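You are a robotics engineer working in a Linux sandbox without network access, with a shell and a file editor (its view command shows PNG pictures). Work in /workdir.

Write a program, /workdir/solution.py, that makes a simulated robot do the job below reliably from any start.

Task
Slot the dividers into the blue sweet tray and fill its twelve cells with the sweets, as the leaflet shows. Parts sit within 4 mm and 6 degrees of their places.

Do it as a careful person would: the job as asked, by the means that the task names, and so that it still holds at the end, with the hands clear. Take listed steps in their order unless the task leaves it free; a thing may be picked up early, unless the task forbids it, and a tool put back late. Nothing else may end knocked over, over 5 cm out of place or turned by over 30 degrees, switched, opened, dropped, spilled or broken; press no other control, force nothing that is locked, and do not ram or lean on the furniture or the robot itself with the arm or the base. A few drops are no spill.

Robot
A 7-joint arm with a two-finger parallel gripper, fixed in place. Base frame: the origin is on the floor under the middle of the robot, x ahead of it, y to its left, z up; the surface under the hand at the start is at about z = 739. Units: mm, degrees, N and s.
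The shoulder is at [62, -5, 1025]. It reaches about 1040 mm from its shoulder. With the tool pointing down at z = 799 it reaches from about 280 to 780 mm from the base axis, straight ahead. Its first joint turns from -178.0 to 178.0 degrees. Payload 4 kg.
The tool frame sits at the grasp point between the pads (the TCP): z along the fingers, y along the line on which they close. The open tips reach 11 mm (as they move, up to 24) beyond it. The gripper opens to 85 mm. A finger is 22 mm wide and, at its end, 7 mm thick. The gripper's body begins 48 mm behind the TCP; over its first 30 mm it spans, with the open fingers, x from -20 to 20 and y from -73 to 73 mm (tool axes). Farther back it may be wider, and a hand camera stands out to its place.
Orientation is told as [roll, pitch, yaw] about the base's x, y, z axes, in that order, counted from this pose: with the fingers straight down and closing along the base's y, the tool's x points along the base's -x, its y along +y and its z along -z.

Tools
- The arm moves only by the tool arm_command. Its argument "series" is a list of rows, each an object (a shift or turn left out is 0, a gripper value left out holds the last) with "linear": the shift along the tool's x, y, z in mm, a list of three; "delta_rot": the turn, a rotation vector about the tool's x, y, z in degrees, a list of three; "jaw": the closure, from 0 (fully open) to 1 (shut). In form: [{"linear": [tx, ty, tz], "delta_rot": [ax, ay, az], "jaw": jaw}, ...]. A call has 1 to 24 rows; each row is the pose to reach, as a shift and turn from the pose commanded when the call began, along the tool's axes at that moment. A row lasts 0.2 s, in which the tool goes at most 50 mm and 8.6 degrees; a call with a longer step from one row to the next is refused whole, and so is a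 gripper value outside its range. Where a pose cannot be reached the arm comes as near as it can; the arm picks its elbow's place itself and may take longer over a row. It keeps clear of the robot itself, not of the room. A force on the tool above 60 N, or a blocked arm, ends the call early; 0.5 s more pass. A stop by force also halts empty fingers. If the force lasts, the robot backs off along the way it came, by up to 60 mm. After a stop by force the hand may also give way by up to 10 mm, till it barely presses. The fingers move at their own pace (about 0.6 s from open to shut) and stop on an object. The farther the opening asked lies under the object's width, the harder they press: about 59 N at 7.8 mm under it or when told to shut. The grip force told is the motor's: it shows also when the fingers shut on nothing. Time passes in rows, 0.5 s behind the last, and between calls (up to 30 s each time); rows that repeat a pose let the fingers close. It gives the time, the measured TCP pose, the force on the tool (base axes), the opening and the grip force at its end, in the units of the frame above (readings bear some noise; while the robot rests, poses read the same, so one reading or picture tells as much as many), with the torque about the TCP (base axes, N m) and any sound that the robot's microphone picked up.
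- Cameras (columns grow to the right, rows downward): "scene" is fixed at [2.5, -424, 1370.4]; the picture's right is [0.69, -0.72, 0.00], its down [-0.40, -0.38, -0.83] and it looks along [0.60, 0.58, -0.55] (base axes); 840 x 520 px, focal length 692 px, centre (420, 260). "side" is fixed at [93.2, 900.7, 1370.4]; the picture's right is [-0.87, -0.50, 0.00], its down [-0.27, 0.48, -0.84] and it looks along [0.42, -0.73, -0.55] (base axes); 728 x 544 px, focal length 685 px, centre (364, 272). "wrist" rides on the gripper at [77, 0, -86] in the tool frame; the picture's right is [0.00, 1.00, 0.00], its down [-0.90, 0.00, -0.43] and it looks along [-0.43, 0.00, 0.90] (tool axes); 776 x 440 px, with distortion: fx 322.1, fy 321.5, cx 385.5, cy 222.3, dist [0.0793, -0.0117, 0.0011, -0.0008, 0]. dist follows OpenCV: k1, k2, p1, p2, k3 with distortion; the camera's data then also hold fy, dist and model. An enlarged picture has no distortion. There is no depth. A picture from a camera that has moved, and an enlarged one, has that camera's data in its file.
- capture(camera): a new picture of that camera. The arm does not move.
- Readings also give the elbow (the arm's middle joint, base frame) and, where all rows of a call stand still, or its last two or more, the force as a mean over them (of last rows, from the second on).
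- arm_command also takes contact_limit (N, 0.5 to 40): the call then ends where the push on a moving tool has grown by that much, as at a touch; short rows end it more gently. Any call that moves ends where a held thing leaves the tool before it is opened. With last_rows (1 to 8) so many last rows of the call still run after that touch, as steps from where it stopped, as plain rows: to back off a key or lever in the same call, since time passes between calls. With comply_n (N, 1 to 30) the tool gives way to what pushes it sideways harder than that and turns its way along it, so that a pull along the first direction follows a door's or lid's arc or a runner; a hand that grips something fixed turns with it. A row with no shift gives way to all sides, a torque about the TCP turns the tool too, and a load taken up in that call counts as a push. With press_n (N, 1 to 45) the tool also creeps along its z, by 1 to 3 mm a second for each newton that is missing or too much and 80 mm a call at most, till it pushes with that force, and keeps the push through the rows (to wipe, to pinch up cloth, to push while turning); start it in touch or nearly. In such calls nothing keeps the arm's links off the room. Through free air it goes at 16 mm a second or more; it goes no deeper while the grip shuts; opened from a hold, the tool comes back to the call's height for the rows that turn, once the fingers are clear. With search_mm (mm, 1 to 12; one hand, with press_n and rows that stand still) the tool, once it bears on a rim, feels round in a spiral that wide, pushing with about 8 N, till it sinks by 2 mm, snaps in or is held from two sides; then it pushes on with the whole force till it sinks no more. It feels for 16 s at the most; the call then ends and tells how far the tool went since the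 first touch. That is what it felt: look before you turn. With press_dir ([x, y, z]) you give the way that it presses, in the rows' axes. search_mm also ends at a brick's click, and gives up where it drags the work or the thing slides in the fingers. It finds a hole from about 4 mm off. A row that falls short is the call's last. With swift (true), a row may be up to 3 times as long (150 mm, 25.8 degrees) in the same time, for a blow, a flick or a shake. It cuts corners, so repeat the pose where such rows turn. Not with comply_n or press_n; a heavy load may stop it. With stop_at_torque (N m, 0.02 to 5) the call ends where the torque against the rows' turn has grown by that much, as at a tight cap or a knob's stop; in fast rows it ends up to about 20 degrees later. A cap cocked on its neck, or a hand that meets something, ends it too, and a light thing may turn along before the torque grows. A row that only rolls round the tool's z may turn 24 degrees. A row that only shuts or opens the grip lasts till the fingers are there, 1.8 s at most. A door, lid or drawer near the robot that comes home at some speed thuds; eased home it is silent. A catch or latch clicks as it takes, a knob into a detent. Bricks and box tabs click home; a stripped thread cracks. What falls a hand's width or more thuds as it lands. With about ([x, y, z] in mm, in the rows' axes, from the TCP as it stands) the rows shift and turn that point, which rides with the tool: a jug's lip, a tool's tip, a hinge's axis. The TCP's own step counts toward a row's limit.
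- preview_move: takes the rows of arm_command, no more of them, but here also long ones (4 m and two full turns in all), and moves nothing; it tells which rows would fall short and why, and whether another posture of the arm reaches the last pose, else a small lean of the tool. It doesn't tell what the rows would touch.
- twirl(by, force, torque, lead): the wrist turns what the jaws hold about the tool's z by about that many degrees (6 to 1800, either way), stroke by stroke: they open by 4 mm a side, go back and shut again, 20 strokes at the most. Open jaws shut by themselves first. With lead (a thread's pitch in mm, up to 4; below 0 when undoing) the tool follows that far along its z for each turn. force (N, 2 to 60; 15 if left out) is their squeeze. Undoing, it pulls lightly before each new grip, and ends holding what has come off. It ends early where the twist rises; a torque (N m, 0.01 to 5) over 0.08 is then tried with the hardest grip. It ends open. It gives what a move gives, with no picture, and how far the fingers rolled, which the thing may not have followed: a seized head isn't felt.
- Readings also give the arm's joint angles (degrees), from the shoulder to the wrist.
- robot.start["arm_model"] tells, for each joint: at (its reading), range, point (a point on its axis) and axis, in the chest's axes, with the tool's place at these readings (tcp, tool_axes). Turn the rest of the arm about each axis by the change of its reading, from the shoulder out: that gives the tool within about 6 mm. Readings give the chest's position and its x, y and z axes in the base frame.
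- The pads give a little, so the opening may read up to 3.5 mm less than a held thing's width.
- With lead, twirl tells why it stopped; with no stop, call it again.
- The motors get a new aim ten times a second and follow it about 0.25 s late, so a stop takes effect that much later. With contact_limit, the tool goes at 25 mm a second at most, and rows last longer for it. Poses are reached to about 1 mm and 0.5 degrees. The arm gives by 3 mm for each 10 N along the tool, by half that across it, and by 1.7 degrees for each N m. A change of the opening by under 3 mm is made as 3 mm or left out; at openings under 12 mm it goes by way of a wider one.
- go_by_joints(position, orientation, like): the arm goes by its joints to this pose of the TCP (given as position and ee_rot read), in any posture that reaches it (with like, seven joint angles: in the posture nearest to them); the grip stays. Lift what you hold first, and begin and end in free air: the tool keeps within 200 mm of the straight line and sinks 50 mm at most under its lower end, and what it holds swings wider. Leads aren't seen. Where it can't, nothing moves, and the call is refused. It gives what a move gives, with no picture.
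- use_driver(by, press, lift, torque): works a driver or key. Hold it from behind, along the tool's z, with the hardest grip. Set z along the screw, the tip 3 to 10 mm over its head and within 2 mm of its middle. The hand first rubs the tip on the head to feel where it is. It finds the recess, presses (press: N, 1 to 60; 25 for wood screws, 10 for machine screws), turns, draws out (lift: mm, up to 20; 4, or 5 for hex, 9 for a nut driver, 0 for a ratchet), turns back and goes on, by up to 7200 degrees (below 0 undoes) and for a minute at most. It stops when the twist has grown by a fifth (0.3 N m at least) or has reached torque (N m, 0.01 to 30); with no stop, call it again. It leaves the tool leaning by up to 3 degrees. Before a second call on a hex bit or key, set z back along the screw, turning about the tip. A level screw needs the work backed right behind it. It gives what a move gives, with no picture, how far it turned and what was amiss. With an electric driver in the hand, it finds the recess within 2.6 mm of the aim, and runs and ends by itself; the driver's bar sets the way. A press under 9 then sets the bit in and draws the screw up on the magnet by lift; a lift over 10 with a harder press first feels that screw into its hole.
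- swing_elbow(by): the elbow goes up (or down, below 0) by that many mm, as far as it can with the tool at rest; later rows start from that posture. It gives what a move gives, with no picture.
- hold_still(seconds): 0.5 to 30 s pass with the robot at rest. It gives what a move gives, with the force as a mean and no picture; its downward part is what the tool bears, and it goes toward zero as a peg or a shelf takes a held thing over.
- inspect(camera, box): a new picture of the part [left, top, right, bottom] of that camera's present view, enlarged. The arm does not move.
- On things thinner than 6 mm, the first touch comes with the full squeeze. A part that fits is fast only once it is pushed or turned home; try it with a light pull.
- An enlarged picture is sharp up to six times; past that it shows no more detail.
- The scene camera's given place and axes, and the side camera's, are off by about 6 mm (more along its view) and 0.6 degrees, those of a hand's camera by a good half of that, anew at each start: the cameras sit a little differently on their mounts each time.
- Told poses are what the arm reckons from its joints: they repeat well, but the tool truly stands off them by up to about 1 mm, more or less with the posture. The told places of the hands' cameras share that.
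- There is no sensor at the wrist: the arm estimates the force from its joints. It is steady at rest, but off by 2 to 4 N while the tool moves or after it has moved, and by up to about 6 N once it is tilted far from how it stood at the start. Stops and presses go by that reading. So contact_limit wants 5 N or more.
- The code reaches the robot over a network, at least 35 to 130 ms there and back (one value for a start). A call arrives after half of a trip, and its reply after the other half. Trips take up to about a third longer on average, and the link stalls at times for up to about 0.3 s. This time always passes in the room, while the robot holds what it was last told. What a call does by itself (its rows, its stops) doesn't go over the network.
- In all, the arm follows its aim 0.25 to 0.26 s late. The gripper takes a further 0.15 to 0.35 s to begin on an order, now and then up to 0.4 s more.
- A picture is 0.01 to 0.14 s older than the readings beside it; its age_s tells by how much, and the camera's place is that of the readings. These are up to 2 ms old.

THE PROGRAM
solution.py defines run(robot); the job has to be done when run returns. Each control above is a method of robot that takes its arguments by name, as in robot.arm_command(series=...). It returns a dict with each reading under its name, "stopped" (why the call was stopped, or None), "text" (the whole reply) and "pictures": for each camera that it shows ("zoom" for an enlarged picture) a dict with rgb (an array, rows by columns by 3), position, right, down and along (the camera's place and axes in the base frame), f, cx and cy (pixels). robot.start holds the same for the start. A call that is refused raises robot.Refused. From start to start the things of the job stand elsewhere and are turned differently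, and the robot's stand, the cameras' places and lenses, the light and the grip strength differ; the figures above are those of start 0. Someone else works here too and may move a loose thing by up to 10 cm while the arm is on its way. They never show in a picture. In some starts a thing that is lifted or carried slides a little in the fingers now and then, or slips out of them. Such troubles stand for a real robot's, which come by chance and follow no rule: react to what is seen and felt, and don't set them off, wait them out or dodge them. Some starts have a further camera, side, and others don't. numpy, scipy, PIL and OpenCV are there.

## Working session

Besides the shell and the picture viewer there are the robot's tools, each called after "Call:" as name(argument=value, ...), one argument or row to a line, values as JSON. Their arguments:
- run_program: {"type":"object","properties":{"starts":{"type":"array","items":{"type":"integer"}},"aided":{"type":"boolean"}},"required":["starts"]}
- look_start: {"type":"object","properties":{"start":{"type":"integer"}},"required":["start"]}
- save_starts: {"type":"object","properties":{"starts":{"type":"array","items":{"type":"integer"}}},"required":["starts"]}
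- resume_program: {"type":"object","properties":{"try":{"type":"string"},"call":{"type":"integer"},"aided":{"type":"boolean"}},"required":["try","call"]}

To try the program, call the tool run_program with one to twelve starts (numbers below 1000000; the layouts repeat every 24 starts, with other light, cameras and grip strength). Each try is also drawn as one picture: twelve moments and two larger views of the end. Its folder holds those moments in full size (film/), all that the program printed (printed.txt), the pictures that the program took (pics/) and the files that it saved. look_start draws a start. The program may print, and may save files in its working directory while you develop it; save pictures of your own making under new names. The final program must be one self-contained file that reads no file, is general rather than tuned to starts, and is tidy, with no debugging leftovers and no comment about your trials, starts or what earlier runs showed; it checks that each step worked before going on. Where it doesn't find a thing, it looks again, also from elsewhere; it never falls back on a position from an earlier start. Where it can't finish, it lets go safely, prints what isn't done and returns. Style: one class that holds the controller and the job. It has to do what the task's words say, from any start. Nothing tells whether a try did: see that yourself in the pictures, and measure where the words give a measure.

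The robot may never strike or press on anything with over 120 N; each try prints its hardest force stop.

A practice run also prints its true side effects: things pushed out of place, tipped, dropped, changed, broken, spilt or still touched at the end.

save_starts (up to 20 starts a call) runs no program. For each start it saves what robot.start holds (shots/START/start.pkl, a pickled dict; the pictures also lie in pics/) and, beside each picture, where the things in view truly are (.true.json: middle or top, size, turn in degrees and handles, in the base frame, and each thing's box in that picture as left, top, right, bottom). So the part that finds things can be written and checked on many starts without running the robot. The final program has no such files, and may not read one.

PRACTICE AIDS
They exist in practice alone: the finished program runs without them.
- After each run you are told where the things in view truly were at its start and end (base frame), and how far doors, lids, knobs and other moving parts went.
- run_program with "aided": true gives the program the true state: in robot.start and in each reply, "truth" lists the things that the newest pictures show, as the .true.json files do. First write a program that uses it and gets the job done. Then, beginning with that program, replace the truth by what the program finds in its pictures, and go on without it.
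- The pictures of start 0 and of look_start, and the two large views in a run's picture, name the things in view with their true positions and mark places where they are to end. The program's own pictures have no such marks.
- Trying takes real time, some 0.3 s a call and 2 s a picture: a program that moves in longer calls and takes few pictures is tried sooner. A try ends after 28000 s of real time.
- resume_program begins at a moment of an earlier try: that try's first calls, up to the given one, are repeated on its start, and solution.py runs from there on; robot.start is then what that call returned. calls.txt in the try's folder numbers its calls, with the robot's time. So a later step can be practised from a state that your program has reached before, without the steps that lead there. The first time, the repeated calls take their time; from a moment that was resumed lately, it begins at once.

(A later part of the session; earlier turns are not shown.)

Call:
run_program(
  starts=[200,201,202,203,204,205,206,207,208,209,210,211],
  aided=true,
)

```text
start 200: the program ran to its end; ended at 634 s after 410 calls; force stops 0; side effects: none; picture: runs/033_start200/film.png
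truly, at the start (base frame, mm): blue sweet tray middle [714.0, 24.0, 764.0], turned -102.0 degrees; long divider middle [548.0, 40.0, 768.0], turned -92.0 degrees; long divider middle [577.0, 39.0, 768.0], turned -92.0 degrees; short divider middle [461.0, 43.0, 768.0], turned -92.0 degrees; short divider middle [490.0, 42.0, 768.0], turned -92.0 degrees; short divider middle [519.0, 41.0, 768.0], turned -92.0 degrees; coconut tart middle [827.0, 251.0, 760.0], turned 96.0 degrees; coconut drop middle [472.0, 206.0, 763.0], turned 20.0 degrees; pink coconut square middle [739.0, 222.0, 763.0], turned -9.0 degrees; coconut tart middle [753.0, 296.0, 760.0], turned -7.0 degrees; pink coconut square middle [592.0, 210.0, 763.0], turned 179.0 degrees; tamarind ball middle [668.0, 225.0, 764.0], turned -113.0 degrees; tamarind ball middle [761.0, -164.0, 764.0], turned 77.0 degrees; pink coconut square middle [568.0, -140.0, 763.0], turned -7.0 degrees; coconut tart middle [548.0, -200.0, 760.0], turned 171.0 degrees; pink coconut square middle [822.0, -199.0, 763.0], turned 38.0 degrees
truly, at the end (base frame, mm): blue sweet tray middle [717.0, 25.0, 764.0], turned -102.0 degrees; long divider middle [687.0, 32.0, 767.0], turned -102.0 degrees; long divider middle [747.0, 18.0, 767.0], turned -102.0 degrees; short divider middle [704.0, -35.0, 767.0], turned 166.0 degrees; short divider middle [717.0, 25.0, 767.0], turned 167.0 degrees; short divider middle [730.0, 85.0, 767.0], turned 168.0 degrees; coconut tart middle [796.0, 101.0, 764.0], turned 113.0 degrees; coconut drop middle [664.0, 67.0, 767.0], turned 23.0 degrees; pink coconut square middle [783.0, 41.0, 767.0], turned -13.0 degrees; coconut tart middle [676.0, 126.0, 764.0], turned -5.0 degrees; pink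 coconut square middle [736.0, 114.0, 767.0], turned 168.0 degrees; tamarind ball middle [722.0, 55.0, 768.0], turned -96.0 degrees; tamarind ball middle [710.0, -6.0, 768.0], turned 130.0 degrees; pink coconut square middle [697.0, -65.0, 767.0], turned -13.0 degrees; coconut tart middle [757.0, -78.0, 764.0], turned 173.0 degrees; pink coconut square middle [651.0, 8.0, 767.0], turned 78.0 degrees
real 549 cpu 28

start 201: the program ran to its end; ended at 644 s after 435 calls; force stops 0; side effects: none; picture: runs/033_start201/film.png
truly, at the start (base frame, mm): blue sweet tray middle [655.0, 322.0, 759.0], turned -81.0 degrees; long divider middle [477.0, 325.0, 763.0], turned -78.0 degrees; long divider middle [505.0, 331.0, 763.0], turned -78.0 degrees; short divider middle [392.0, 306.0, 763.0], turned -78.0 degrees; short divider middle [420.0, 312.0, 763.0], turned -78.0 degrees; short divider middle [449.0, 318.0, 763.0], turned -78.0 degrees; coconut tart middle [697.0, 513.0, 755.0], turned 152.0 degrees; coconut drop middle [502.0, 539.0, 758.0], turned -24.0 degrees; pink coconut square middle [429.0, 520.0, 758.0], turned -165.0 degrees; coconut tart middle [669.0, 587.0, 755.0], turned 111.0 degrees; pink coconut square middle [372.0, 486.0, 758.0], turned 105.0 degrees; tamarind ball middle [566.0, 478.0, 759.0], turned 113.0 degrees; tamarind ball middle [461.0, 10.0, 759.0], turned -122.0 degrees; pink coconut square middle [785.0, 75.0, 758.0], turned 155.0 degrees; coconut tart middle [566.0, 107.0, 755.0], turned 115.0 degrees; pink coconut square middle [609.0, 39.0, 758.0], turned -57.0 degrees
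truly, at the end (base frame, mm): blue sweet tray middle [659.0, 323.0, 759.0], turned -81.0 degrees; long divider middle [628.0, 319.0, 762.0], turned -81.0 degrees; long divider middle [689.0, 329.0, 762.0], turned -81.0 degrees; short divider middle [668.0, 264.0, 762.0], turned -171.0 degrees; short divider middle [658.0, 324.0, 762.0], turned -171.0 degrees; short divider middle [649.0, 384.0, 762.0], turned -170.0 degrees; coconut tart middle [703.0, 424.0, 759.0], turned 159.0 degrees; coconut drop middle [594.0, 343.0, 762.0], turned -16.0 degrees; pink coconut square middle [604.0, 284.0, 762.0], turned -171.0 degrees; coconut tart middle [583.0, 404.0, 759.0], turned 121.0 degrees; pink coconut square middle [365.0, 491.0, 758.0], turned 109.0 degrees; tamarind ball middle [654.0, 353.0, 763.0], turned 92.0 degrees; tamarind ball middle [663.0, 294.0, 763.0], turned -70.0 degrees; pink coconut square middle [714.0, 362.0, 762.0], turned -171.0 degrees; coconut tart middle [613.0, 223.0, 759.0], turned 158.0 degrees; pink coconut square middle [673.0, 233.0, 762.0], turned -80.0 degrees
a square does not sit in the middle of its cell
real 556 cpu 29

start 202: the program ran to its end; ended at 630 s after 443 calls; force stops 0; side effects: none; picture: runs/033_start202/film.png
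truly, at the start (base frame, mm): blue sweet tray middle [609.0, 359.0, 761.0], turned -86.0 degrees; long divider middle [440.0, 374.0, 765.0], turned -87.0 degrees; long divider middle [469.0, 376.0, 765.0], turned -87.0 degrees; short divider middle [353.0, 369.0, 765.0], turned -87.0 degrees; short divider middle [382.0, 371.0, 765.0], turned -87.0 degrees; short divider middle [411.0, 372.0, 765.0], turned -87.0 degrees; coconut tart middle [535.0, 633.0, 757.0], turned 3.0 degrees; coconut drop middle [427.0, 549.0, 760.0], turned 64.0 degrees; pink coconut square middle [579.0, 534.0, 760.0], turned -49.0 degrees; coconut tart middle [687.0, 548.0, 757.0], turned -93.0 degrees; pink coconut square middle [390.0, 631.0, 760.0], turned 37.0 degrees; tamarind ball middle [340.0, 548.0, 761.0], turned 161.0 degrees; tamarind ball middle [549.0, 72.0, 761.0], turned 124.0 degrees; pink coconut square middle [384.0, 207.0, 760.0], turned -152.0 degrees; coconut tart middle [480.0, 46.0, 757.0], turned -83.0 degrees; pink coconut square middle [636.0, 81.0, 760.0], turned -44.0 degrees
truly, at the end (base frame, mm): blue sweet tray middle [603.0, 360.0, 761.0], turned -86.0 degrees; long divider middle [572.0, 358.0, 764.0], turned -86.0 degrees; long divider middle [633.0, 362.0, 764.0], turned -86.0 degrees; short divider middle [607.0, 299.0, 764.0], turned -176.0 degrees; short divider middle [603.0, 360.0, 764.0], turned -176.0 degrees; short divider middle [599.0, 421.0, 764.0], turned -176.0 degrees; coconut tart middle [536.0, 447.0, 761.0], turned -8.0 degrees; coconut drop middle [665.0, 335.0, 764.0], turned 50.0 degrees; pink coconut square middle [662.0, 395.0, 764.0], turned -87.0 degrees; coconut tart middle [659.0, 455.0, 761.0], turned -87.0 degrees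; pink coconut square middle [597.0, 452.0, 764.0], turned 3.0 degrees; tamarind ball middle [601.0, 392.0, 765.0], turned 152.0 degrees; tamarind ball middle [605.0, 331.0, 765.0], turned 156.0 degrees; pink coconut square middle [544.0, 326.0, 764.0], turned -177.0 degrees; coconut tart middle [670.0, 273.0, 761.0], turned -33.0 degrees; pink coconut square middle [609.0, 269.0, 764.0], turned -86.0 degrees
real 564 cpu 34

start 203: the program ran to its end; ended at 574 s after 377 calls; force stops 0; side effects: none; picture: runs/033_start203/film.png
truly, at the start (base frame, mm): blue sweet tray middle [495.0, 429.0, 761.0], turned -50.0 degrees; long divider middle [373.0, 302.0, 765.0], turned -49.0 degrees; long divider middle [394.0, 321.0, 765.0], turned -49.0 degrees; short divider middle [307.0, 245.0, 765.0], turned -49.0 degrees; short divider middle [329.0, 264.0, 765.0], turned -49.0 degrees; short divider middle [351.0, 283.0, 765.0], turned -49.0 degrees; coconut tart middle [368.0, 554.0, 757.0], turned -177.0 degrees; coconut drop middle [172.0, 535.0, 760.0], turned 151.0 degrees; pink coconut square middle [351.0, 707.0, 760.0], turned 51.0 degrees; coconut tart middle [422.0, 647.0, 757.0], turned 22.0 degrees; pink coconut square middle [252.0, 549.0, 760.0], turned -56.0 degrees; tamarind ball middle [269.0, 459.0, 761.0], turned 93.0 degrees; tamarind ball middle [540.0, 47.0, 761.0], turned 167.0 degrees; pink coconut square middle [439.0, 142.0, 760.0], turned -124.0 degrees; coconut tart middle [648.0, 201.0, 757.0], turned -142.0 degrees; pink coconut square middle [609.0, 281.0, 760.0], turned 52.0 degrees
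truly, at the end (base frame, mm): blue sweet tray middle [496.0, 431.0, 761.0], turned -51.0 degrees; long divider middle [473.0, 411.0, 764.0], turned -51.0 degrees; long divider middle [520.0, 451.0, 764.0], turned -51.0 degrees; short divider middle [535.0, 384.0, 764.0], turned -141.0 degrees; short divider middle [496.0, 431.0, 764.0], turned -139.0 degrees; short divider middle [457.0, 478.0, 764.0], turned -140.0 degrees; coconut tart middle [485.0, 540.0, 761.0], turned -169.0 degrees; coconut drop middle [430.0, 417.0, 764.0], turned 145.0 degrees; pink coconut square middle [468.0, 370.0, 764.0], turned 39.0 degrees; coconut tart middle [391.0, 463.0, 761.0], turned 45.0 degrees; pink coconut square middle [438.0, 502.0, 764.0], turned -51.0 degrees; tamarind ball middle [477.0, 455.0, 765.0], turned 116.0 degrees; tamarind ball middle [515.0, 408.0, 765.0], turned 161.0 degrees; pink coconut square middle [554.0, 360.0, 764.0], turned -141.0 degrees; coconut tart middle [507.0, 322.0, 761.0], turned -164.0 degrees; pink coconut square middle [524.0, 494.0, 764.0], turned 39.0 degrees
real 497 cpu 19

start 204: the program ran to its end; ended at 661 s after 442 calls; force stops 0; side effects: none; picture: runs/033_start204/film.png
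truly, at the start (base frame, mm): blue sweet tray middle [655.0, 106.0, 763.0], turned -92.0 degrees; long divider middle [501.0, 113.0, 767.0], turned -93.0 degrees; long divider middle [530.0, 112.0, 767.0], turned -93.0 degrees; short divider middle [414.0, 117.0, 767.0], turned -93.0 degrees; short divider middle [443.0, 116.0, 767.0], turned -93.0 degrees; short divider middle [472.0, 114.0, 767.0], turned -93.0 degrees; coconut tart middle [822.0, 384.0, 759.0], turned -150.0 degrees; coconut drop middle [685.0, 317.0, 762.0], turned 64.0 degrees; pink coconut square middle [422.0, 336.0, 762.0], turned 95.0 degrees; coconut tart middle [794.0, 280.0, 759.0], turned 159.0 degrees; pink coconut square middle [522.0, 315.0, 762.0], turned 121.0 degrees; tamarind ball middle [594.0, 319.0, 763.0], turned -87.0 degrees; tamarind ball middle [410.0, -158.0, 763.0], turned -23.0 degrees; pink coconut square middle [624.0, -71.0, 762.0], turned 66.0 degrees; coconut tart middle [409.0, -69.0, 759.0], turned -151.0 degrees; pink coconut square middle [495.0, -225.0, 762.0], turned 89.0 degrees
truly, at the end (base frame, mm): blue sweet tray middle [657.0, 109.0, 763.0], turned -92.0 degrees; long divider middle [626.0, 109.0, 766.0], turned -92.0 degrees; long divider middle [687.0, 108.0, 766.0], turned -92.0 degrees; short divider middle [655.0, 48.0, 766.0], turned 179.0 degrees; short divider middle [657.0, 109.0, 766.0], turned 179.0 degrees; short divider middle [659.0, 169.0, 766.0], turned 179.0 degrees; coconut tart middle [598.0, 201.0, 763.0], turned -141.0 degrees; coconut drop middle [717.0, 76.0, 766.0], turned 77.0 degrees; pink coconut square middle [595.0, 81.0, 766.0], turned 89.0 degrees; coconut tart middle [721.0, 198.0, 763.0], turned -174.0 degrees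; pink coconut square middle [660.0, 200.0, 766.0], turned 88.0 degrees; tamarind ball middle [658.0, 139.0, 767.0], turned -78.0 degrees; tamarind ball middle [655.0, 78.0, 767.0], turned -41.0 degrees; pink coconut square middle [718.0, 138.0, 766.0], turned 89.0 degrees; coconut tart middle [593.0, 20.0, 763.0], turned 178.0 degrees; pink coconut square middle [654.0, 17.0, 766.0], turned 89.0 degrees
real 582 cpu 35

start 205: the program ran to its end; ended at 545 s after 375 calls; force stops 0; side effects: none; picture: runs/033_start205/film.png
truly, at the start (base frame, mm): blue sweet tray middle [753.0, 132.0, 753.0], turned -101.0 degrees; long divider middle [574.0, 165.0, 757.0], turned -89.0 degrees; long divider middle [603.0, 165.0, 757.0], turned -89.0 degrees; short divider middle [487.0, 163.0, 757.0], turned -89.0 degrees; short divider middle [516.0, 164.0, 757.0], turned -89.0 degrees; short divider middle [545.0, 164.0, 757.0], turned -89.0 degrees; coconut tart middle [523.0, 375.0, 749.0], turned -5.0 degrees; coconut drop middle [786.0, 427.0, 752.0], turned -180.0 degrees; pink coconut square middle [623.0, 351.0, 752.0], turned -161.0 degrees; coconut tart middle [848.0, 339.0, 749.0], turned 18.0 degrees; pink coconut square middle [513.0, 460.0, 752.0], turned 87.0 degrees; tamarind ball middle [699.0, 413.0, 753.0], turned -62.0 degrees; tamarind ball middle [721.0, -171.0, 753.0], turned -92.0 degrees; pink coconut square middle [523.0, -171.0, 752.0], turned -68.0 degrees; coconut tart middle [478.0, 23.0, 749.0], turned -58.0 degrees; pink coconut square middle [799.0, -92.0, 752.0], turned -155.0 degrees
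truly, at the end (base frame, mm): blue sweet tray middle [755.0, 134.0, 753.0], turned -101.0 degrees; long divider middle [725.0, 140.0, 756.0], turned -101.0 degrees; long divider middle [785.0, 128.0, 756.0], turned -101.0 degrees; short divider middle [743.0, 74.0, 756.0], turned 169.0 degrees; short divider middle [755.0, 134.0, 756.0], turned 169.0 degrees; short divider middle [767.0, 194.0, 756.0], turned 169.0 degrees; coconut tart middle [712.0, 236.0, 753.0], turned -14.0 degrees; coconut drop middle [701.0, 175.0, 756.0], turned -175.0 degrees; pink coconut square middle [773.0, 224.0, 756.0], turned 169.0 degrees; coconut tart middle [832.0, 214.0, 753.0], turned 20.0 degrees; pink coconut square middle [689.0, 116.0, 756.0], turned -11.0 degrees; tamarind ball middle [760.0, 165.0, 757.0], turned -59.0 degrees; tamarind ball middle [750.0, 105.0, 757.0], turned -44.0 degrees; pink coconut square middle [738.0, 45.0, 756.0], turned -101.0 degrees; coconut tart middle [677.0, 56.0, 753.0], turned -23.0 degrees; pink coconut square middle [821.0, 153.0, 756.0], turned 168.0 degrees
real 498 cpu 19

start 206: the program ran to its end; ended at 604 s after 404 calls; force stops 0; side effects: none; picture: runs/033_start206/film.png
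truly, at the start (base frame, mm): blue sweet tray middle [626.0, 393.0, 745.0], turned -74.0 degrees; long divider middle [435.0, 387.0, 749.0], turned -73.0 degrees; long divider middle [463.0, 395.0, 749.0], turned -73.0 degrees; short divider middle [352.0, 362.0, 749.0], turned -73.0 degrees; short divider middle [380.0, 370.0, 749.0], turned -73.0 degrees; short divider middle [408.0, 378.0, 749.0], turned -73.0 degrees; coconut tart middle [424.0, 635.0, 741.0], turned 43.0 degrees; coconut drop middle [354.0, 606.0, 744.0], turned -91.0 degrees; pink coconut square middle [411.0, 548.0, 744.0], turned 11.0 degrees; coconut tart middle [622.0, 678.0, 741.0], turned 86.0 degrees; pink coconut square middle [553.0, 577.0, 744.0], turned 48.0 degrees; tamarind ball middle [631.0, 761.0, 745.0], turned 102.0 degrees; tamarind ball middle [524.0, 213.0, 745.0], turned 29.0 degrees; pink coconut square middle [518.0, 118.0, 744.0], turned 170.0 degrees; coconut tart middle [431.0, 160.0, 741.0], turned -20.0 degrees; pink coconut square middle [544.0, 44.0, 744.0], turned 152.0 degrees
truly, at the end (base frame, mm): blue sweet tray middle [627.0, 394.0, 745.0], turned -74.0 degrees; long divider middle [597.0, 386.0, 748.0], turned -74.0 degrees; long divider middle [656.0, 403.0, 748.0], turned -74.0 degrees; short divider middle [644.0, 335.0, 748.0], turned -164.0 degrees; short divider middle [627.0, 394.0, 748.0], turned -164.0 degrees; short divider middle [609.0, 453.0, 748.0], turned -164.0 degrees; coconut tart middle [543.0, 465.0, 745.0], turned 47.0 degrees; coconut drop middle [558.0, 406.0, 748.0], turned -92.0 degrees; pink coconut square middle [601.0, 482.0, 748.0], turned 16.0 degrees; coconut tart middle [660.0, 499.0, 745.0], turned 104.0 degrees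; pink coconut square middle [676.0, 440.0, 748.0], turned 16.0 degrees; tamarind ball middle [635.0, 365.0, 749.0], turned 26.0 degrees; tamarind ball middle [618.0, 423.0, 749.0], turned 62.0 degrees; pink coconut square middle [652.0, 306.0, 748.0], turned -164.0 degrees; coconut tart middle [594.0, 289.0, 745.0], turned -48.0 degrees; pink coconut square middle [577.0, 348.0, 748.0], turned -163.0 degrees
real 537 cpu 28

start 207: the program ran to its end; ended at 679 s after 437 calls; force stops 0; side effects: none; picture: runs/033_start207/film.png
truly, at the start (base frame, mm): blue sweet tray middle [603.0, 377.0, 747.0], turned -79.0 degrees; long divider middle [431.0, 286.0, 751.0], turned -71.0 degrees; long divider middle [458.0, 295.0, 751.0], turned -71.0 degrees; short divider middle [348.0, 258.0, 751.0], turned -71.0 degrees; short divider middle [376.0, 267.0, 751.0], turned -71.0 degrees; short divider middle [403.0, 276.0, 751.0], turned -71.0 degrees; coconut tart middle [324.0, 483.0, 743.0], turned -68.0 degrees; coconut drop middle [435.0, 521.0, 746.0], turned -126.0 degrees; pink coconut square middle [296.0, 559.0, 746.0], turned 148.0 degrees; coconut tart middle [568.0, 638.0, 743.0], turned -27.0 degrees; pink coconut square middle [624.0, 571.0, 746.0], turned 66.0 degrees; tamarind ball middle [498.0, 570.0, 747.0], turned -52.0 degrees; tamarind ball middle [506.0, -5.0, 747.0], turned -81.0 degrees; pink coconut square middle [522.0, 77.0, 746.0], turned -125.0 degrees; coconut tart middle [398.0, 112.0, 743.0], turned 44.0 degrees; pink coconut square middle [662.0, 114.0, 746.0], turned -18.0 degrees
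truly, at the end (base frame, mm): blue sweet tray middle [606.0, 379.0, 747.0], turned -79.0 degrees; long divider middle [576.0, 373.0, 750.0], turned -79.0 degrees; long divider middle [636.0, 384.0, 750.0], turned -79.0 degrees; short divider middle [618.0, 318.0, 750.0], turned -170.0 degrees; short divider middle [606.0, 379.0, 750.0], turned -170.0 degrees; short divider middle [594.0, 438.0, 750.0], turned -170.0 degrees; coconut tart middle [528.0, 456.0, 747.0], turned -74.0 degrees; coconut drop middle [541.0, 398.0, 750.0], turned 170.0 degrees; pink coconut square middle [390.0, 541.0, 749.0], turned 111.0 degrees; coconut tart middle [648.0, 481.0, 747.0], turned -17.0 degrees; pink coconut square middle [661.0, 422.0, 750.0], turned 11.0 degrees; tamarind ball middle [600.0, 409.0, 751.0], turned -55.0 degrees; tamarind ball middle [612.0, 349.0, 751.0], turned -23.0 degrees; pink coconut square middle [553.0, 338.0, 750.0], turned -169.0 degrees; coconut tart middle [564.0, 278.0, 747.0], turned 85.0 degrees; pink coconut square middle [624.0, 290.0, 750.0], turned 11.0 degrees
a square does not sit in the middle of its cell
real 574 cpu 29

start 208: the program ran to its end; ended at 560 s after 372 calls; force stops 0; side effects: none; picture: runs/033_start208/film.png
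truly, at the start (base frame, mm): blue sweet tray middle [670.0, -37.0, 755.0], turned -102.0 degrees; long divider middle [520.0, 11.0, 759.0], turned -106.0 degrees; long divider middle [548.0, 4.0, 759.0], turned -106.0 degrees; short divider middle [437.0, 35.0, 759.0], turned -106.0 degrees; short divider middle [465.0, 27.0, 759.0], turned -106.0 degrees; short divider middle [492.0, 19.0, 759.0], turned -106.0 degrees; coconut tart middle [463.0, 170.0, 751.0], turned 74.0 degrees; coconut drop middle [892.0, 202.0, 754.0], turned -68.0 degrees; pink coconut square middle [528.0, 173.0, 754.0], turned 179.0 degrees; coconut tart middle [642.0, 253.0, 751.0], turned -148.0 degrees; pink coconut square middle [529.0, 245.0, 754.0], turned 160.0 degrees; tamarind ball middle [747.0, 162.0, 755.0], turned -56.0 degrees; tamarind ball middle [613.0, -299.0, 755.0], turned -51.0 degrees; pink coconut square middle [672.0, -205.0, 754.0], turned -97.0 degrees; coconut tart middle [385.0, -205.0, 751.0], turned 98.0 degrees; pink coconut square middle [685.0, -278.0, 754.0], turned -99.0 degrees
truly, at the end (base frame, mm): blue sweet tray middle [670.0, -36.0, 755.0], turned -102.0 degrees; long divider middle [640.0, -29.0, 758.0], turned -102.0 degrees; long divider middle [699.0, -43.0, 758.0], turned -102.0 degrees; short divider middle [657.0, -95.0, 758.0], turned 166.0 degrees; short divider middle [669.0, -36.0, 758.0], turned 167.0 degrees; short divider middle [683.0, 24.0, 758.0], turned 167.0 degrees; coconut tart middle [629.0, 66.0, 755.0], turned 77.0 degrees; coconut drop middle [615.0, 6.0, 758.0], turned -141.0 degrees; pink coconut square middle [689.0, 54.0, 758.0], turned 167.0 degrees; coconut tart middle [749.0, 40.0, 755.0], turned -146.0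 degrees; pink coconut square middle [605.0, -52.0, 758.0], turned 78.0 degrees; tamarind ball middle [676.0, -6.0, 759.0], turned -40.0 degrees; tamarind ball middle [664.0, -65.0, 759.0], turned -79.0 degrees; pink coconut square middle [736.0, -20.0, 758.0], turned -13.0 degrees; coconut tart middle [591.0, -112.0, 755.0], turned 71.0 degrees; pink coconut square middle [649.0, -125.0, 758.0], turned -103.0 degrees
real 495 cpu 21

start 209: the program ran to its end; ended at 588 s after 408 calls; force stops 0; side effects: none; picture: runs/033_start209/film.png
truly, at the start (base frame, mm): blue sweet tray middle [608.0, 387.0, 764.0], turned -78.0 degrees; long divider middle [447.0, 382.0, 768.0], turned -78.0 degrees; long divider middle [476.0, 389.0, 768.0], turned -78.0 degrees; short divider middle [362.0, 364.0, 768.0], turned -78.0 degrees; short divider middle [391.0, 370.0, 768.0], turned -78.0 degrees; short divider middle [419.0, 376.0, 768.0], turned -78.0 degrees; coconut tart middle [318.0, 655.0, 760.0], turned 152.0 degrees; coconut drop middle [513.0, 588.0, 763.0], turned -27.0 degrees; pink coconut square middle [346.0, 571.0, 763.0], turned 15.0 degrees; coconut tart middle [507.0, 704.0, 760.0], turned -105.0 degrees; pink coconut square middle [439.0, 590.0, 763.0], turned -152.0 degrees; tamarind ball middle [582.0, 628.0, 764.0], turned -82.0 degrees; tamarind ball middle [385.0, 203.0, 764.0], turned -135.0 degrees; pink coconut square middle [761.0, 232.0, 763.0], turned 63.0 degrees; coconut tart middle [474.0, 78.0, 760.0], turned 140.0 degrees; pink coconut square middle [453.0, 193.0, 763.0], turned 81.0 degrees
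truly, at the end (base frame, mm): blue sweet tray middle [609.0, 387.0, 764.0], turned -78.0 degrees; long divider middle [579.0, 381.0, 767.0], turned -77.0 degrees; long divider middle [639.0, 394.0, 767.0], turned -78.0 degrees; short divider middle [623.0, 328.0, 767.0], turned -167.0 degrees; short divider middle [609.0, 387.0, 767.0], turned -168.0 degrees; short divider middle [596.0, 447.0, 767.0], turned -167.0 degrees; coconut tart middle [530.0, 464.0, 764.0], turned 133.0 degrees; coconut drop middle [542.0, 405.0, 767.0], turned -15.0 degrees; pink coconut square middle [556.0, 345.0, 767.0], turned -77.0 degrees; coconut tart middle [650.0, 490.0, 764.0], turned -108.0 degrees; pink coconut square middle [590.0, 477.0, 767.0], turned -167.0 degrees; tamarind ball middle [601.0, 419.0, 768.0], turned -75.0 degrees; tamarind ball middle [615.0, 358.0, 768.0], turned -108.0 degrees; pink coconut square middle [662.0, 430.0, 767.0], turned 102.0 degrees; coconut tart middle [569.0, 285.0, 764.0], turned -177.0 degrees; pink coconut square middle [630.0, 298.0, 767.0], turned 102.0 degrees
real 526 cpu 28

start 210: the program ran to its end; ended at 545 s after 370 calls; force stops 0; side effects: none; picture: runs/033_start210/film.png
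truly, at the start (base frame, mm): blue sweet tray middle [749.0, 83.0, 756.0], turned -94.0 degrees; long divider middle [594.0, 95.0, 760.0], turned -94.0 degrees; long divider middle [622.0, 93.0, 760.0], turned -94.0 degrees; short divider middle [507.0, 102.0, 760.0], turned -94.0 degrees; short divider middle [536.0, 99.0, 760.0], turned -94.0 degrees; short divider middle [565.0, 97.0, 760.0], turned -94.0 degrees; coconut tart middle [688.0, 343.0, 752.0], turned 5.0 degrees; coconut drop middle [866.0, 371.0, 755.0], turned 29.0 degrees; pink coconut square middle [704.0, 260.0, 755.0], turned -177.0 degrees; coconut tart middle [598.0, 301.0, 752.0], turned -98.0 degrees; pink coconut square middle [503.0, 298.0, 755.0], turned -34.0 degrees; tamarind ball middle [818.0, 305.0, 756.0], turned -86.0 degrees; tamarind ball middle [674.0, -203.0, 756.0], turned -23.0 degrees; pink coconut square middle [828.0, -154.0, 755.0], turned 167.0 degrees; coconut tart middle [566.0, -79.0, 752.0], turned -167.0 degrees; pink coconut square middle [735.0, -216.0, 755.0], turned 166.0 degrees
truly, at the end (base frame, mm): blue sweet tray middle [749.0, 84.0, 756.0], turned -94.0 degrees; long divider middle [719.0, 86.0, 759.0], turned -94.0 degrees; long divider middle [780.0, 82.0, 759.0], turned -94.0 degrees; short divider middle [745.0, 23.0, 760.0], turned 175.0 degrees; short divider middle [749.0, 83.0, 760.0], turned 176.0 degrees; short divider middle [754.0, 144.0, 760.0], turned 176.0 degrees; coconut tart middle [817.0, 170.0, 756.0], turned 16.0 degrees; coconut drop middle [691.0, 118.0, 759.0], turned -49.0 degrees; pink coconut square middle [813.0, 110.0, 759.0], turned 86.0 degrees; coconut tart middle [696.0, 180.0, 756.0], turned -118.0 degrees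; pink coconut square middle [756.0, 175.0, 759.0], turned -4.0 degrees; tamarind ball middle [751.0, 116.0, 760.0], turned -61.0 degrees; tamarind ball middle [746.0, 52.0, 760.0], turned -57.0 degrees; pink coconut square middle [743.0, -8.0, 759.0], turned 176.0 degrees; coconut tart middle [804.0, -12.0, 756.0], turned 175.0 degrees; pink coconut square middle [686.0, 58.0, 759.0], turned 176.0 degrees
real 479 cpu 20

start 211: the program ran to its end; ended at 568 s after 378 calls; force stops 0; side effects: none; picture: runs/033_start211/film.png
truly, at the start (base frame, mm): blue sweet tray middle [430.0, 569.0, 749.0], turned 1.0 degrees; long divider middle [419.0, 387.0, 753.0], turned -5.0 degrees; long divider middle [422.0, 416.0, 753.0], turned -5.0 degrees; short divider middle [411.0, 300.0, 753.0], turned -5.0 degrees; short divider middle [413.0, 329.0, 753.0], turned -5.0 degrees; short divider middle [416.0, 358.0, 753.0], turned -5.0 degrees; coconut tart middle [132.0, 370.0, 745.0], turned 175.0 degrees; coconut drop middle [249.0, 296.0, 748.0], turned -176.0 degrees; pink coconut square middle [180.0, 688.0, 748.0], turned -27.0 degrees; coconut tart middle [223.0, 564.0, 745.0], turned 57.0 degrees; pink coconut square middle [214.0, 355.0, 748.0], turned -79.0 degrees; tamarind ball middle [257.0, 472.0, 749.0], turned -105.0 degrees; tamarind ball middle [590.0, 400.0, 749.0], turned -56.0 degrees; pink coconut square middle [653.0, 545.0, 748.0], turned 150.0 degrees; coconut tart middle [639.0, 625.0, 745.0], turned 56.0 degrees; pink coconut square middle [633.0, 476.0, 748.0], turned -51.0 degrees
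truly, at the end (base frame, mm): blue sweet tray middle [433.0, 572.0, 749.0], turned 2.0 degrees; long divider middle [434.0, 542.0, 752.0], turned 2.0 degrees; long divider middle [433.0, 602.0, 752.0], turned 2.0 degrees; short divider middle [373.0, 571.0, 752.0], turned 92.0 degrees; short divider middle [434.0, 572.0, 752.0], turned 92.0 degrees; short divider middle [495.0, 574.0, 752.0], turned 91.0 degrees; coconut tart middle [343.0, 509.0, 749.0], turned 150.0 degrees; coconut drop middle [405.0, 511.0, 752.0], turned 175.0 degrees; pink coconut square middle [401.0, 633.0, 752.0], turned 1.0 degrees; coconut tart middle [340.0, 631.0, 749.0], turned 32.0 degrees; pink coconut square middle [341.0, 570.0, 752.0], turned -88.0 degrees; tamarind ball middle [404.0, 572.0, 753.0], turned -118.0 degrees; tamarind ball middle [465.0, 573.0, 753.0], turned -38.0 degrees; pink coconut square middle [525.0, 576.0, 752.0], turned -178.0 degrees; coconut tart middle [523.0, 636.0, 749.0], turned 60.0 degrees; pink coconut square middle [465.0, 512.0, 752.0], turned -88.0 degrees
real 501 cpu 19
```

```bash
cd /workdir && python dev/ev.py 033 | sed 's/ T(\(-\?[0-2]\.[0-9]*\),\(-\?[0-2]\.[0-9]*\)\( y-\?[0-3][.0-9]*\)\?)//g; s/|[12][48] p[-0-9.]* //g; s/take_p //'
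```

```text
start200 survey |ta |ta |ta |ta LEFT[take_swe]@431 T |sq |sq |sq |sq |dr T |dr |ba |ba nottaken@821 survey
start201 survey |ta |ta T |ta |ta LEFT[take_swe]@433 |sq |sq LEFT[put_swee]@545 notput@549 F nudge F nudge F nudge F nudge F nudge FAIL@621 |sq |sq LEFT[take_swe]@685 nottaken@689 survey |dr T |dr |ba |ba
start202 survey |ta |ta |ta |ta T |sq nottaken@480 survey |sq |sq |sq |dr LEFT[take_swe]@716 nottaken@720 survey |dr T |ba |ba
start203 survey SHORT[survey]@267 SHORT[survey]@268 take_p |ta |ta T |ta |ta LEFT[take_swe]@437 |sq |sq |sq |sq |dr T |dr |ba |ba
start204 survey |ta LEFT[take_swe]@294 |ta T |ta nottaken@388 survey |ta |sq |sq |sq |sq |dr |dr T |ba |ba nottaken@861 survey
start205 survey |ta |ta T |ta LEFT[take_swe]@381 |ta |sq |sq |sq |sq |dr T |dr |ba |ba
start206 survey |ta |ta T |ta |ta nottaken@425 survey |sq |sq |sq |sq |dr T |dr |ba |ba
start207 |24 LEFT[take_div]@82 rackT p0.73 survey |ta |ta T |ta |ta |sq |sq LEFT[put_swee]@560 notput@564 F nudge F nudge F nudge F nudge F nudge FAIL@636 |sq |sq |dr T |dr STOP[take_swe]@787 nottaken@788 survey |ba |ba
start208 survey |ta |ta T |ta |ta |sq |sq |sq |sq |dr T |dr |ba |ba
start209 survey |ta |ta T |ta |ta |sq |sq |sq |sq |dr T |dr |ba |ba nottaken@820 survey
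start210 survey |ta |ta |ta |ta T |sq |sq |sq |sq |dr T |dr |ba |ba
start211 survey |ta |ta |ta |ta T |sq |sq |sq |sq |dr T |dr |ba |ba
```

```bash
cd /workdir; wc -l dev/main.py; grep -n "^def \|^class \|    def " dev/main.py
```

```text
1451 dev/main.py
78:def unit(angle):
83:def bearing(vector):
87:def wrap(angle, period=360.0):
91:def apart(a, b):
95:def tool_axes(heading, lean, roll=0.0):
99:def pose_of(position, axes):
105:def pose_at(point, heading, lean, spot, roll=0.0):
110:def pose_along(point, direction, spot, tilt=0.0):
117:def shifted(pose, shift):
121:def wrist_of(pose):
125:def wrist_bend(pose):
134:def beyond_reach(pose):
139:def strain(pose):
146:def into_reach(pose, margin=8.0):
159:def tip_reach(opening):
163:def edge_in_hand(lean):
168:def foot_in_hand(kind, lean):
177:def span(sweet, pose):
182:def clearance(pose, opening, points, load=None):
201:def crowding(room):
206:def pinching(room):
211:def cheapest(options, surcharge):
220:def steps(route, stride):
222:    def divided(route, stride, turn):
231:def grid(centre, heading, half, step):
237:def row(centre, direction, length):
241:def frame(centre, heading, half):
248:def project(view, points):
258:def sample(view, points):
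265:def make_view(picture, mount=np.zeros(6)):
275:def blank_hand(view, position, axes, opening, margin):
290:def relief(views, table, heading):
296:    def detail(view):
300:    def power(a, b):
321:def blueness(rgb):
325:def spot_tray(view, table):
345:def rim_rays(view, tray, reach):
368:def rim_misfit(eye, rays, sides, tray):
376:def fit_tray(view, guess, reach, free_height=False):
389:def solve_mount(views, fits):
391:    def misfit(x):
405:def spot_rack(view, centre, heading, slots):
423:def fit_edge(view, centre, direction, length):
446:def open_sides(view, centre, across):
452:def fit_divider(view, centre, direction, length):
471:def difference(a, b):
477:def edge_strength(view, points, across):
482:def spot_edges(views, centre, length):
506:def plate_axes(plates):
511:def plate_outline(plate, length):
516:def plate_scores(views, plates, length):
536:def fit_plate(views, plate, length):
549:def unaccounted(plates, tops):
556:def spot_plate(views, centre, length, tops):
577:def spot_sweets(view, centre, half, kinds, hidden=2, step=1.25):
584:    def ring(channel, radius):
604:def fit_round(view, centre, kind):
623:def tint(rgb):
628:def fit_square(view, centre, turn=None):
633:    def edges(turn, reach):
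660:def measure(view, kind, foot, turn=None):
670:def locate(view, kind, foot, half):
678:class TrayFiller:
679:    def __init__(self, robot):
700:    def hand(self):
705:    def move(self, *route, opening=None, stride=36.0, touch=None):
725:    def arrived(self, pose):
735:    def grip(self, opening):
743:    def rise(self, height, **options):
749:    def take_posture(self, out):
762:    def travel(self, goal, opening=None):
770:        def room(poses):
791:    def view_of(self, picture):
796:    def look(self):
799:    def look_from(self, eye, heading, lean=25.0):
806:    def look_down(self, point, heading):
816:    def in_tray(self, right, ahead, up):
819:    def tray_coordinates(self, points):
822:    def find_tray(self):
824:        def guesses():
848:    def calibrate(self):
861:    def track_tray(self, view):
872:    def sight_divider(self, slot):
878:    def track_rack(self, slot):
886:    def in_rack(self, slot):
889:    def find_rack(self):
899:    def back_in_rack(self, slot):
908:    def take_divider(self, lean):
920:    def pinch_divider(self, opening, load):
925:    def insert_divider(self, length, place, turn, lean, sweep):
927:        def pose(shift, height, dip=0.0):
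951:    def press_home(self, top, heading, lean):
960:    def divider_seated(self, view, length, place):
966:    def let_go_of_divider(self):
972:    def slot_divider(self, length, place):
995:    def standing_edges(self):
1001:    def look_round(self, point, heading, height):
1008:    def find_plate(self, length, guess):
1010:        def guesses():
1025:    def surroundings(self, plate, length):
1027:        def on_rack(shift, half, height):
1041:    def off_centre(self, shift):
1046:    def plan_face_grasp(self, plate, length, points):
1063:    def plan_edge_grasp(self, plate, length, points):
1074:    def plan_push(self, plate, length, things, floors):
1090:    def take_by_faces(self, plate, pose, opening):
1100:    def regrip(self, lean):
1112:    def take_by_edges(self, plate, pose, opening):
1120:    def lay_on_tray(self, aside, lean, roll):
1129:    def push(self, first, last):
1134:    def retrieve_divider(self, length, lean):
1165:    def survey(self):
1198:    def note_sweet(self, kind, foot):
1203:    def over_tray(self, points, margin=0.0):
1206:    def obstacles(self, sweet):
1215:    def place_of(self, cell, height=TRAY_FLOOR):
1218:    def cell_pose(self, cell, turn, lean, foot):
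1225:    def plan_placing(self, kind, cell, lean, heading=None):
1234:    def plan_grasp(self, sweet, cell):
1251:    def tries_at(self, sweet):
1254:    def choose_sweet(self, kind, cell):
1256:        def cost(sweet):
1273:    def take_sweet(self, sweet, cell):
1290:    def squeezing(self):
1293:    def follow_load(self, view):
1304:    def holding(self, view=None):
1315:    def set_down(self, sweet):
1330:    def release(self, opening):
1335:    def carry_to(self, kind, cell, lean):
1343:    def put_sweet(self, kind, cell):
1369:    def nudge(self, kind, foot, target):
1381:    def settle(self, kind, cell):
1398:    def cell_content(self, view, cell):
1410:    def well_placed(self, kind, cell, foot, turn):
1413:    def fill(self, kind, cell):
1435:    def run(self):
1450:def run(robot):
```

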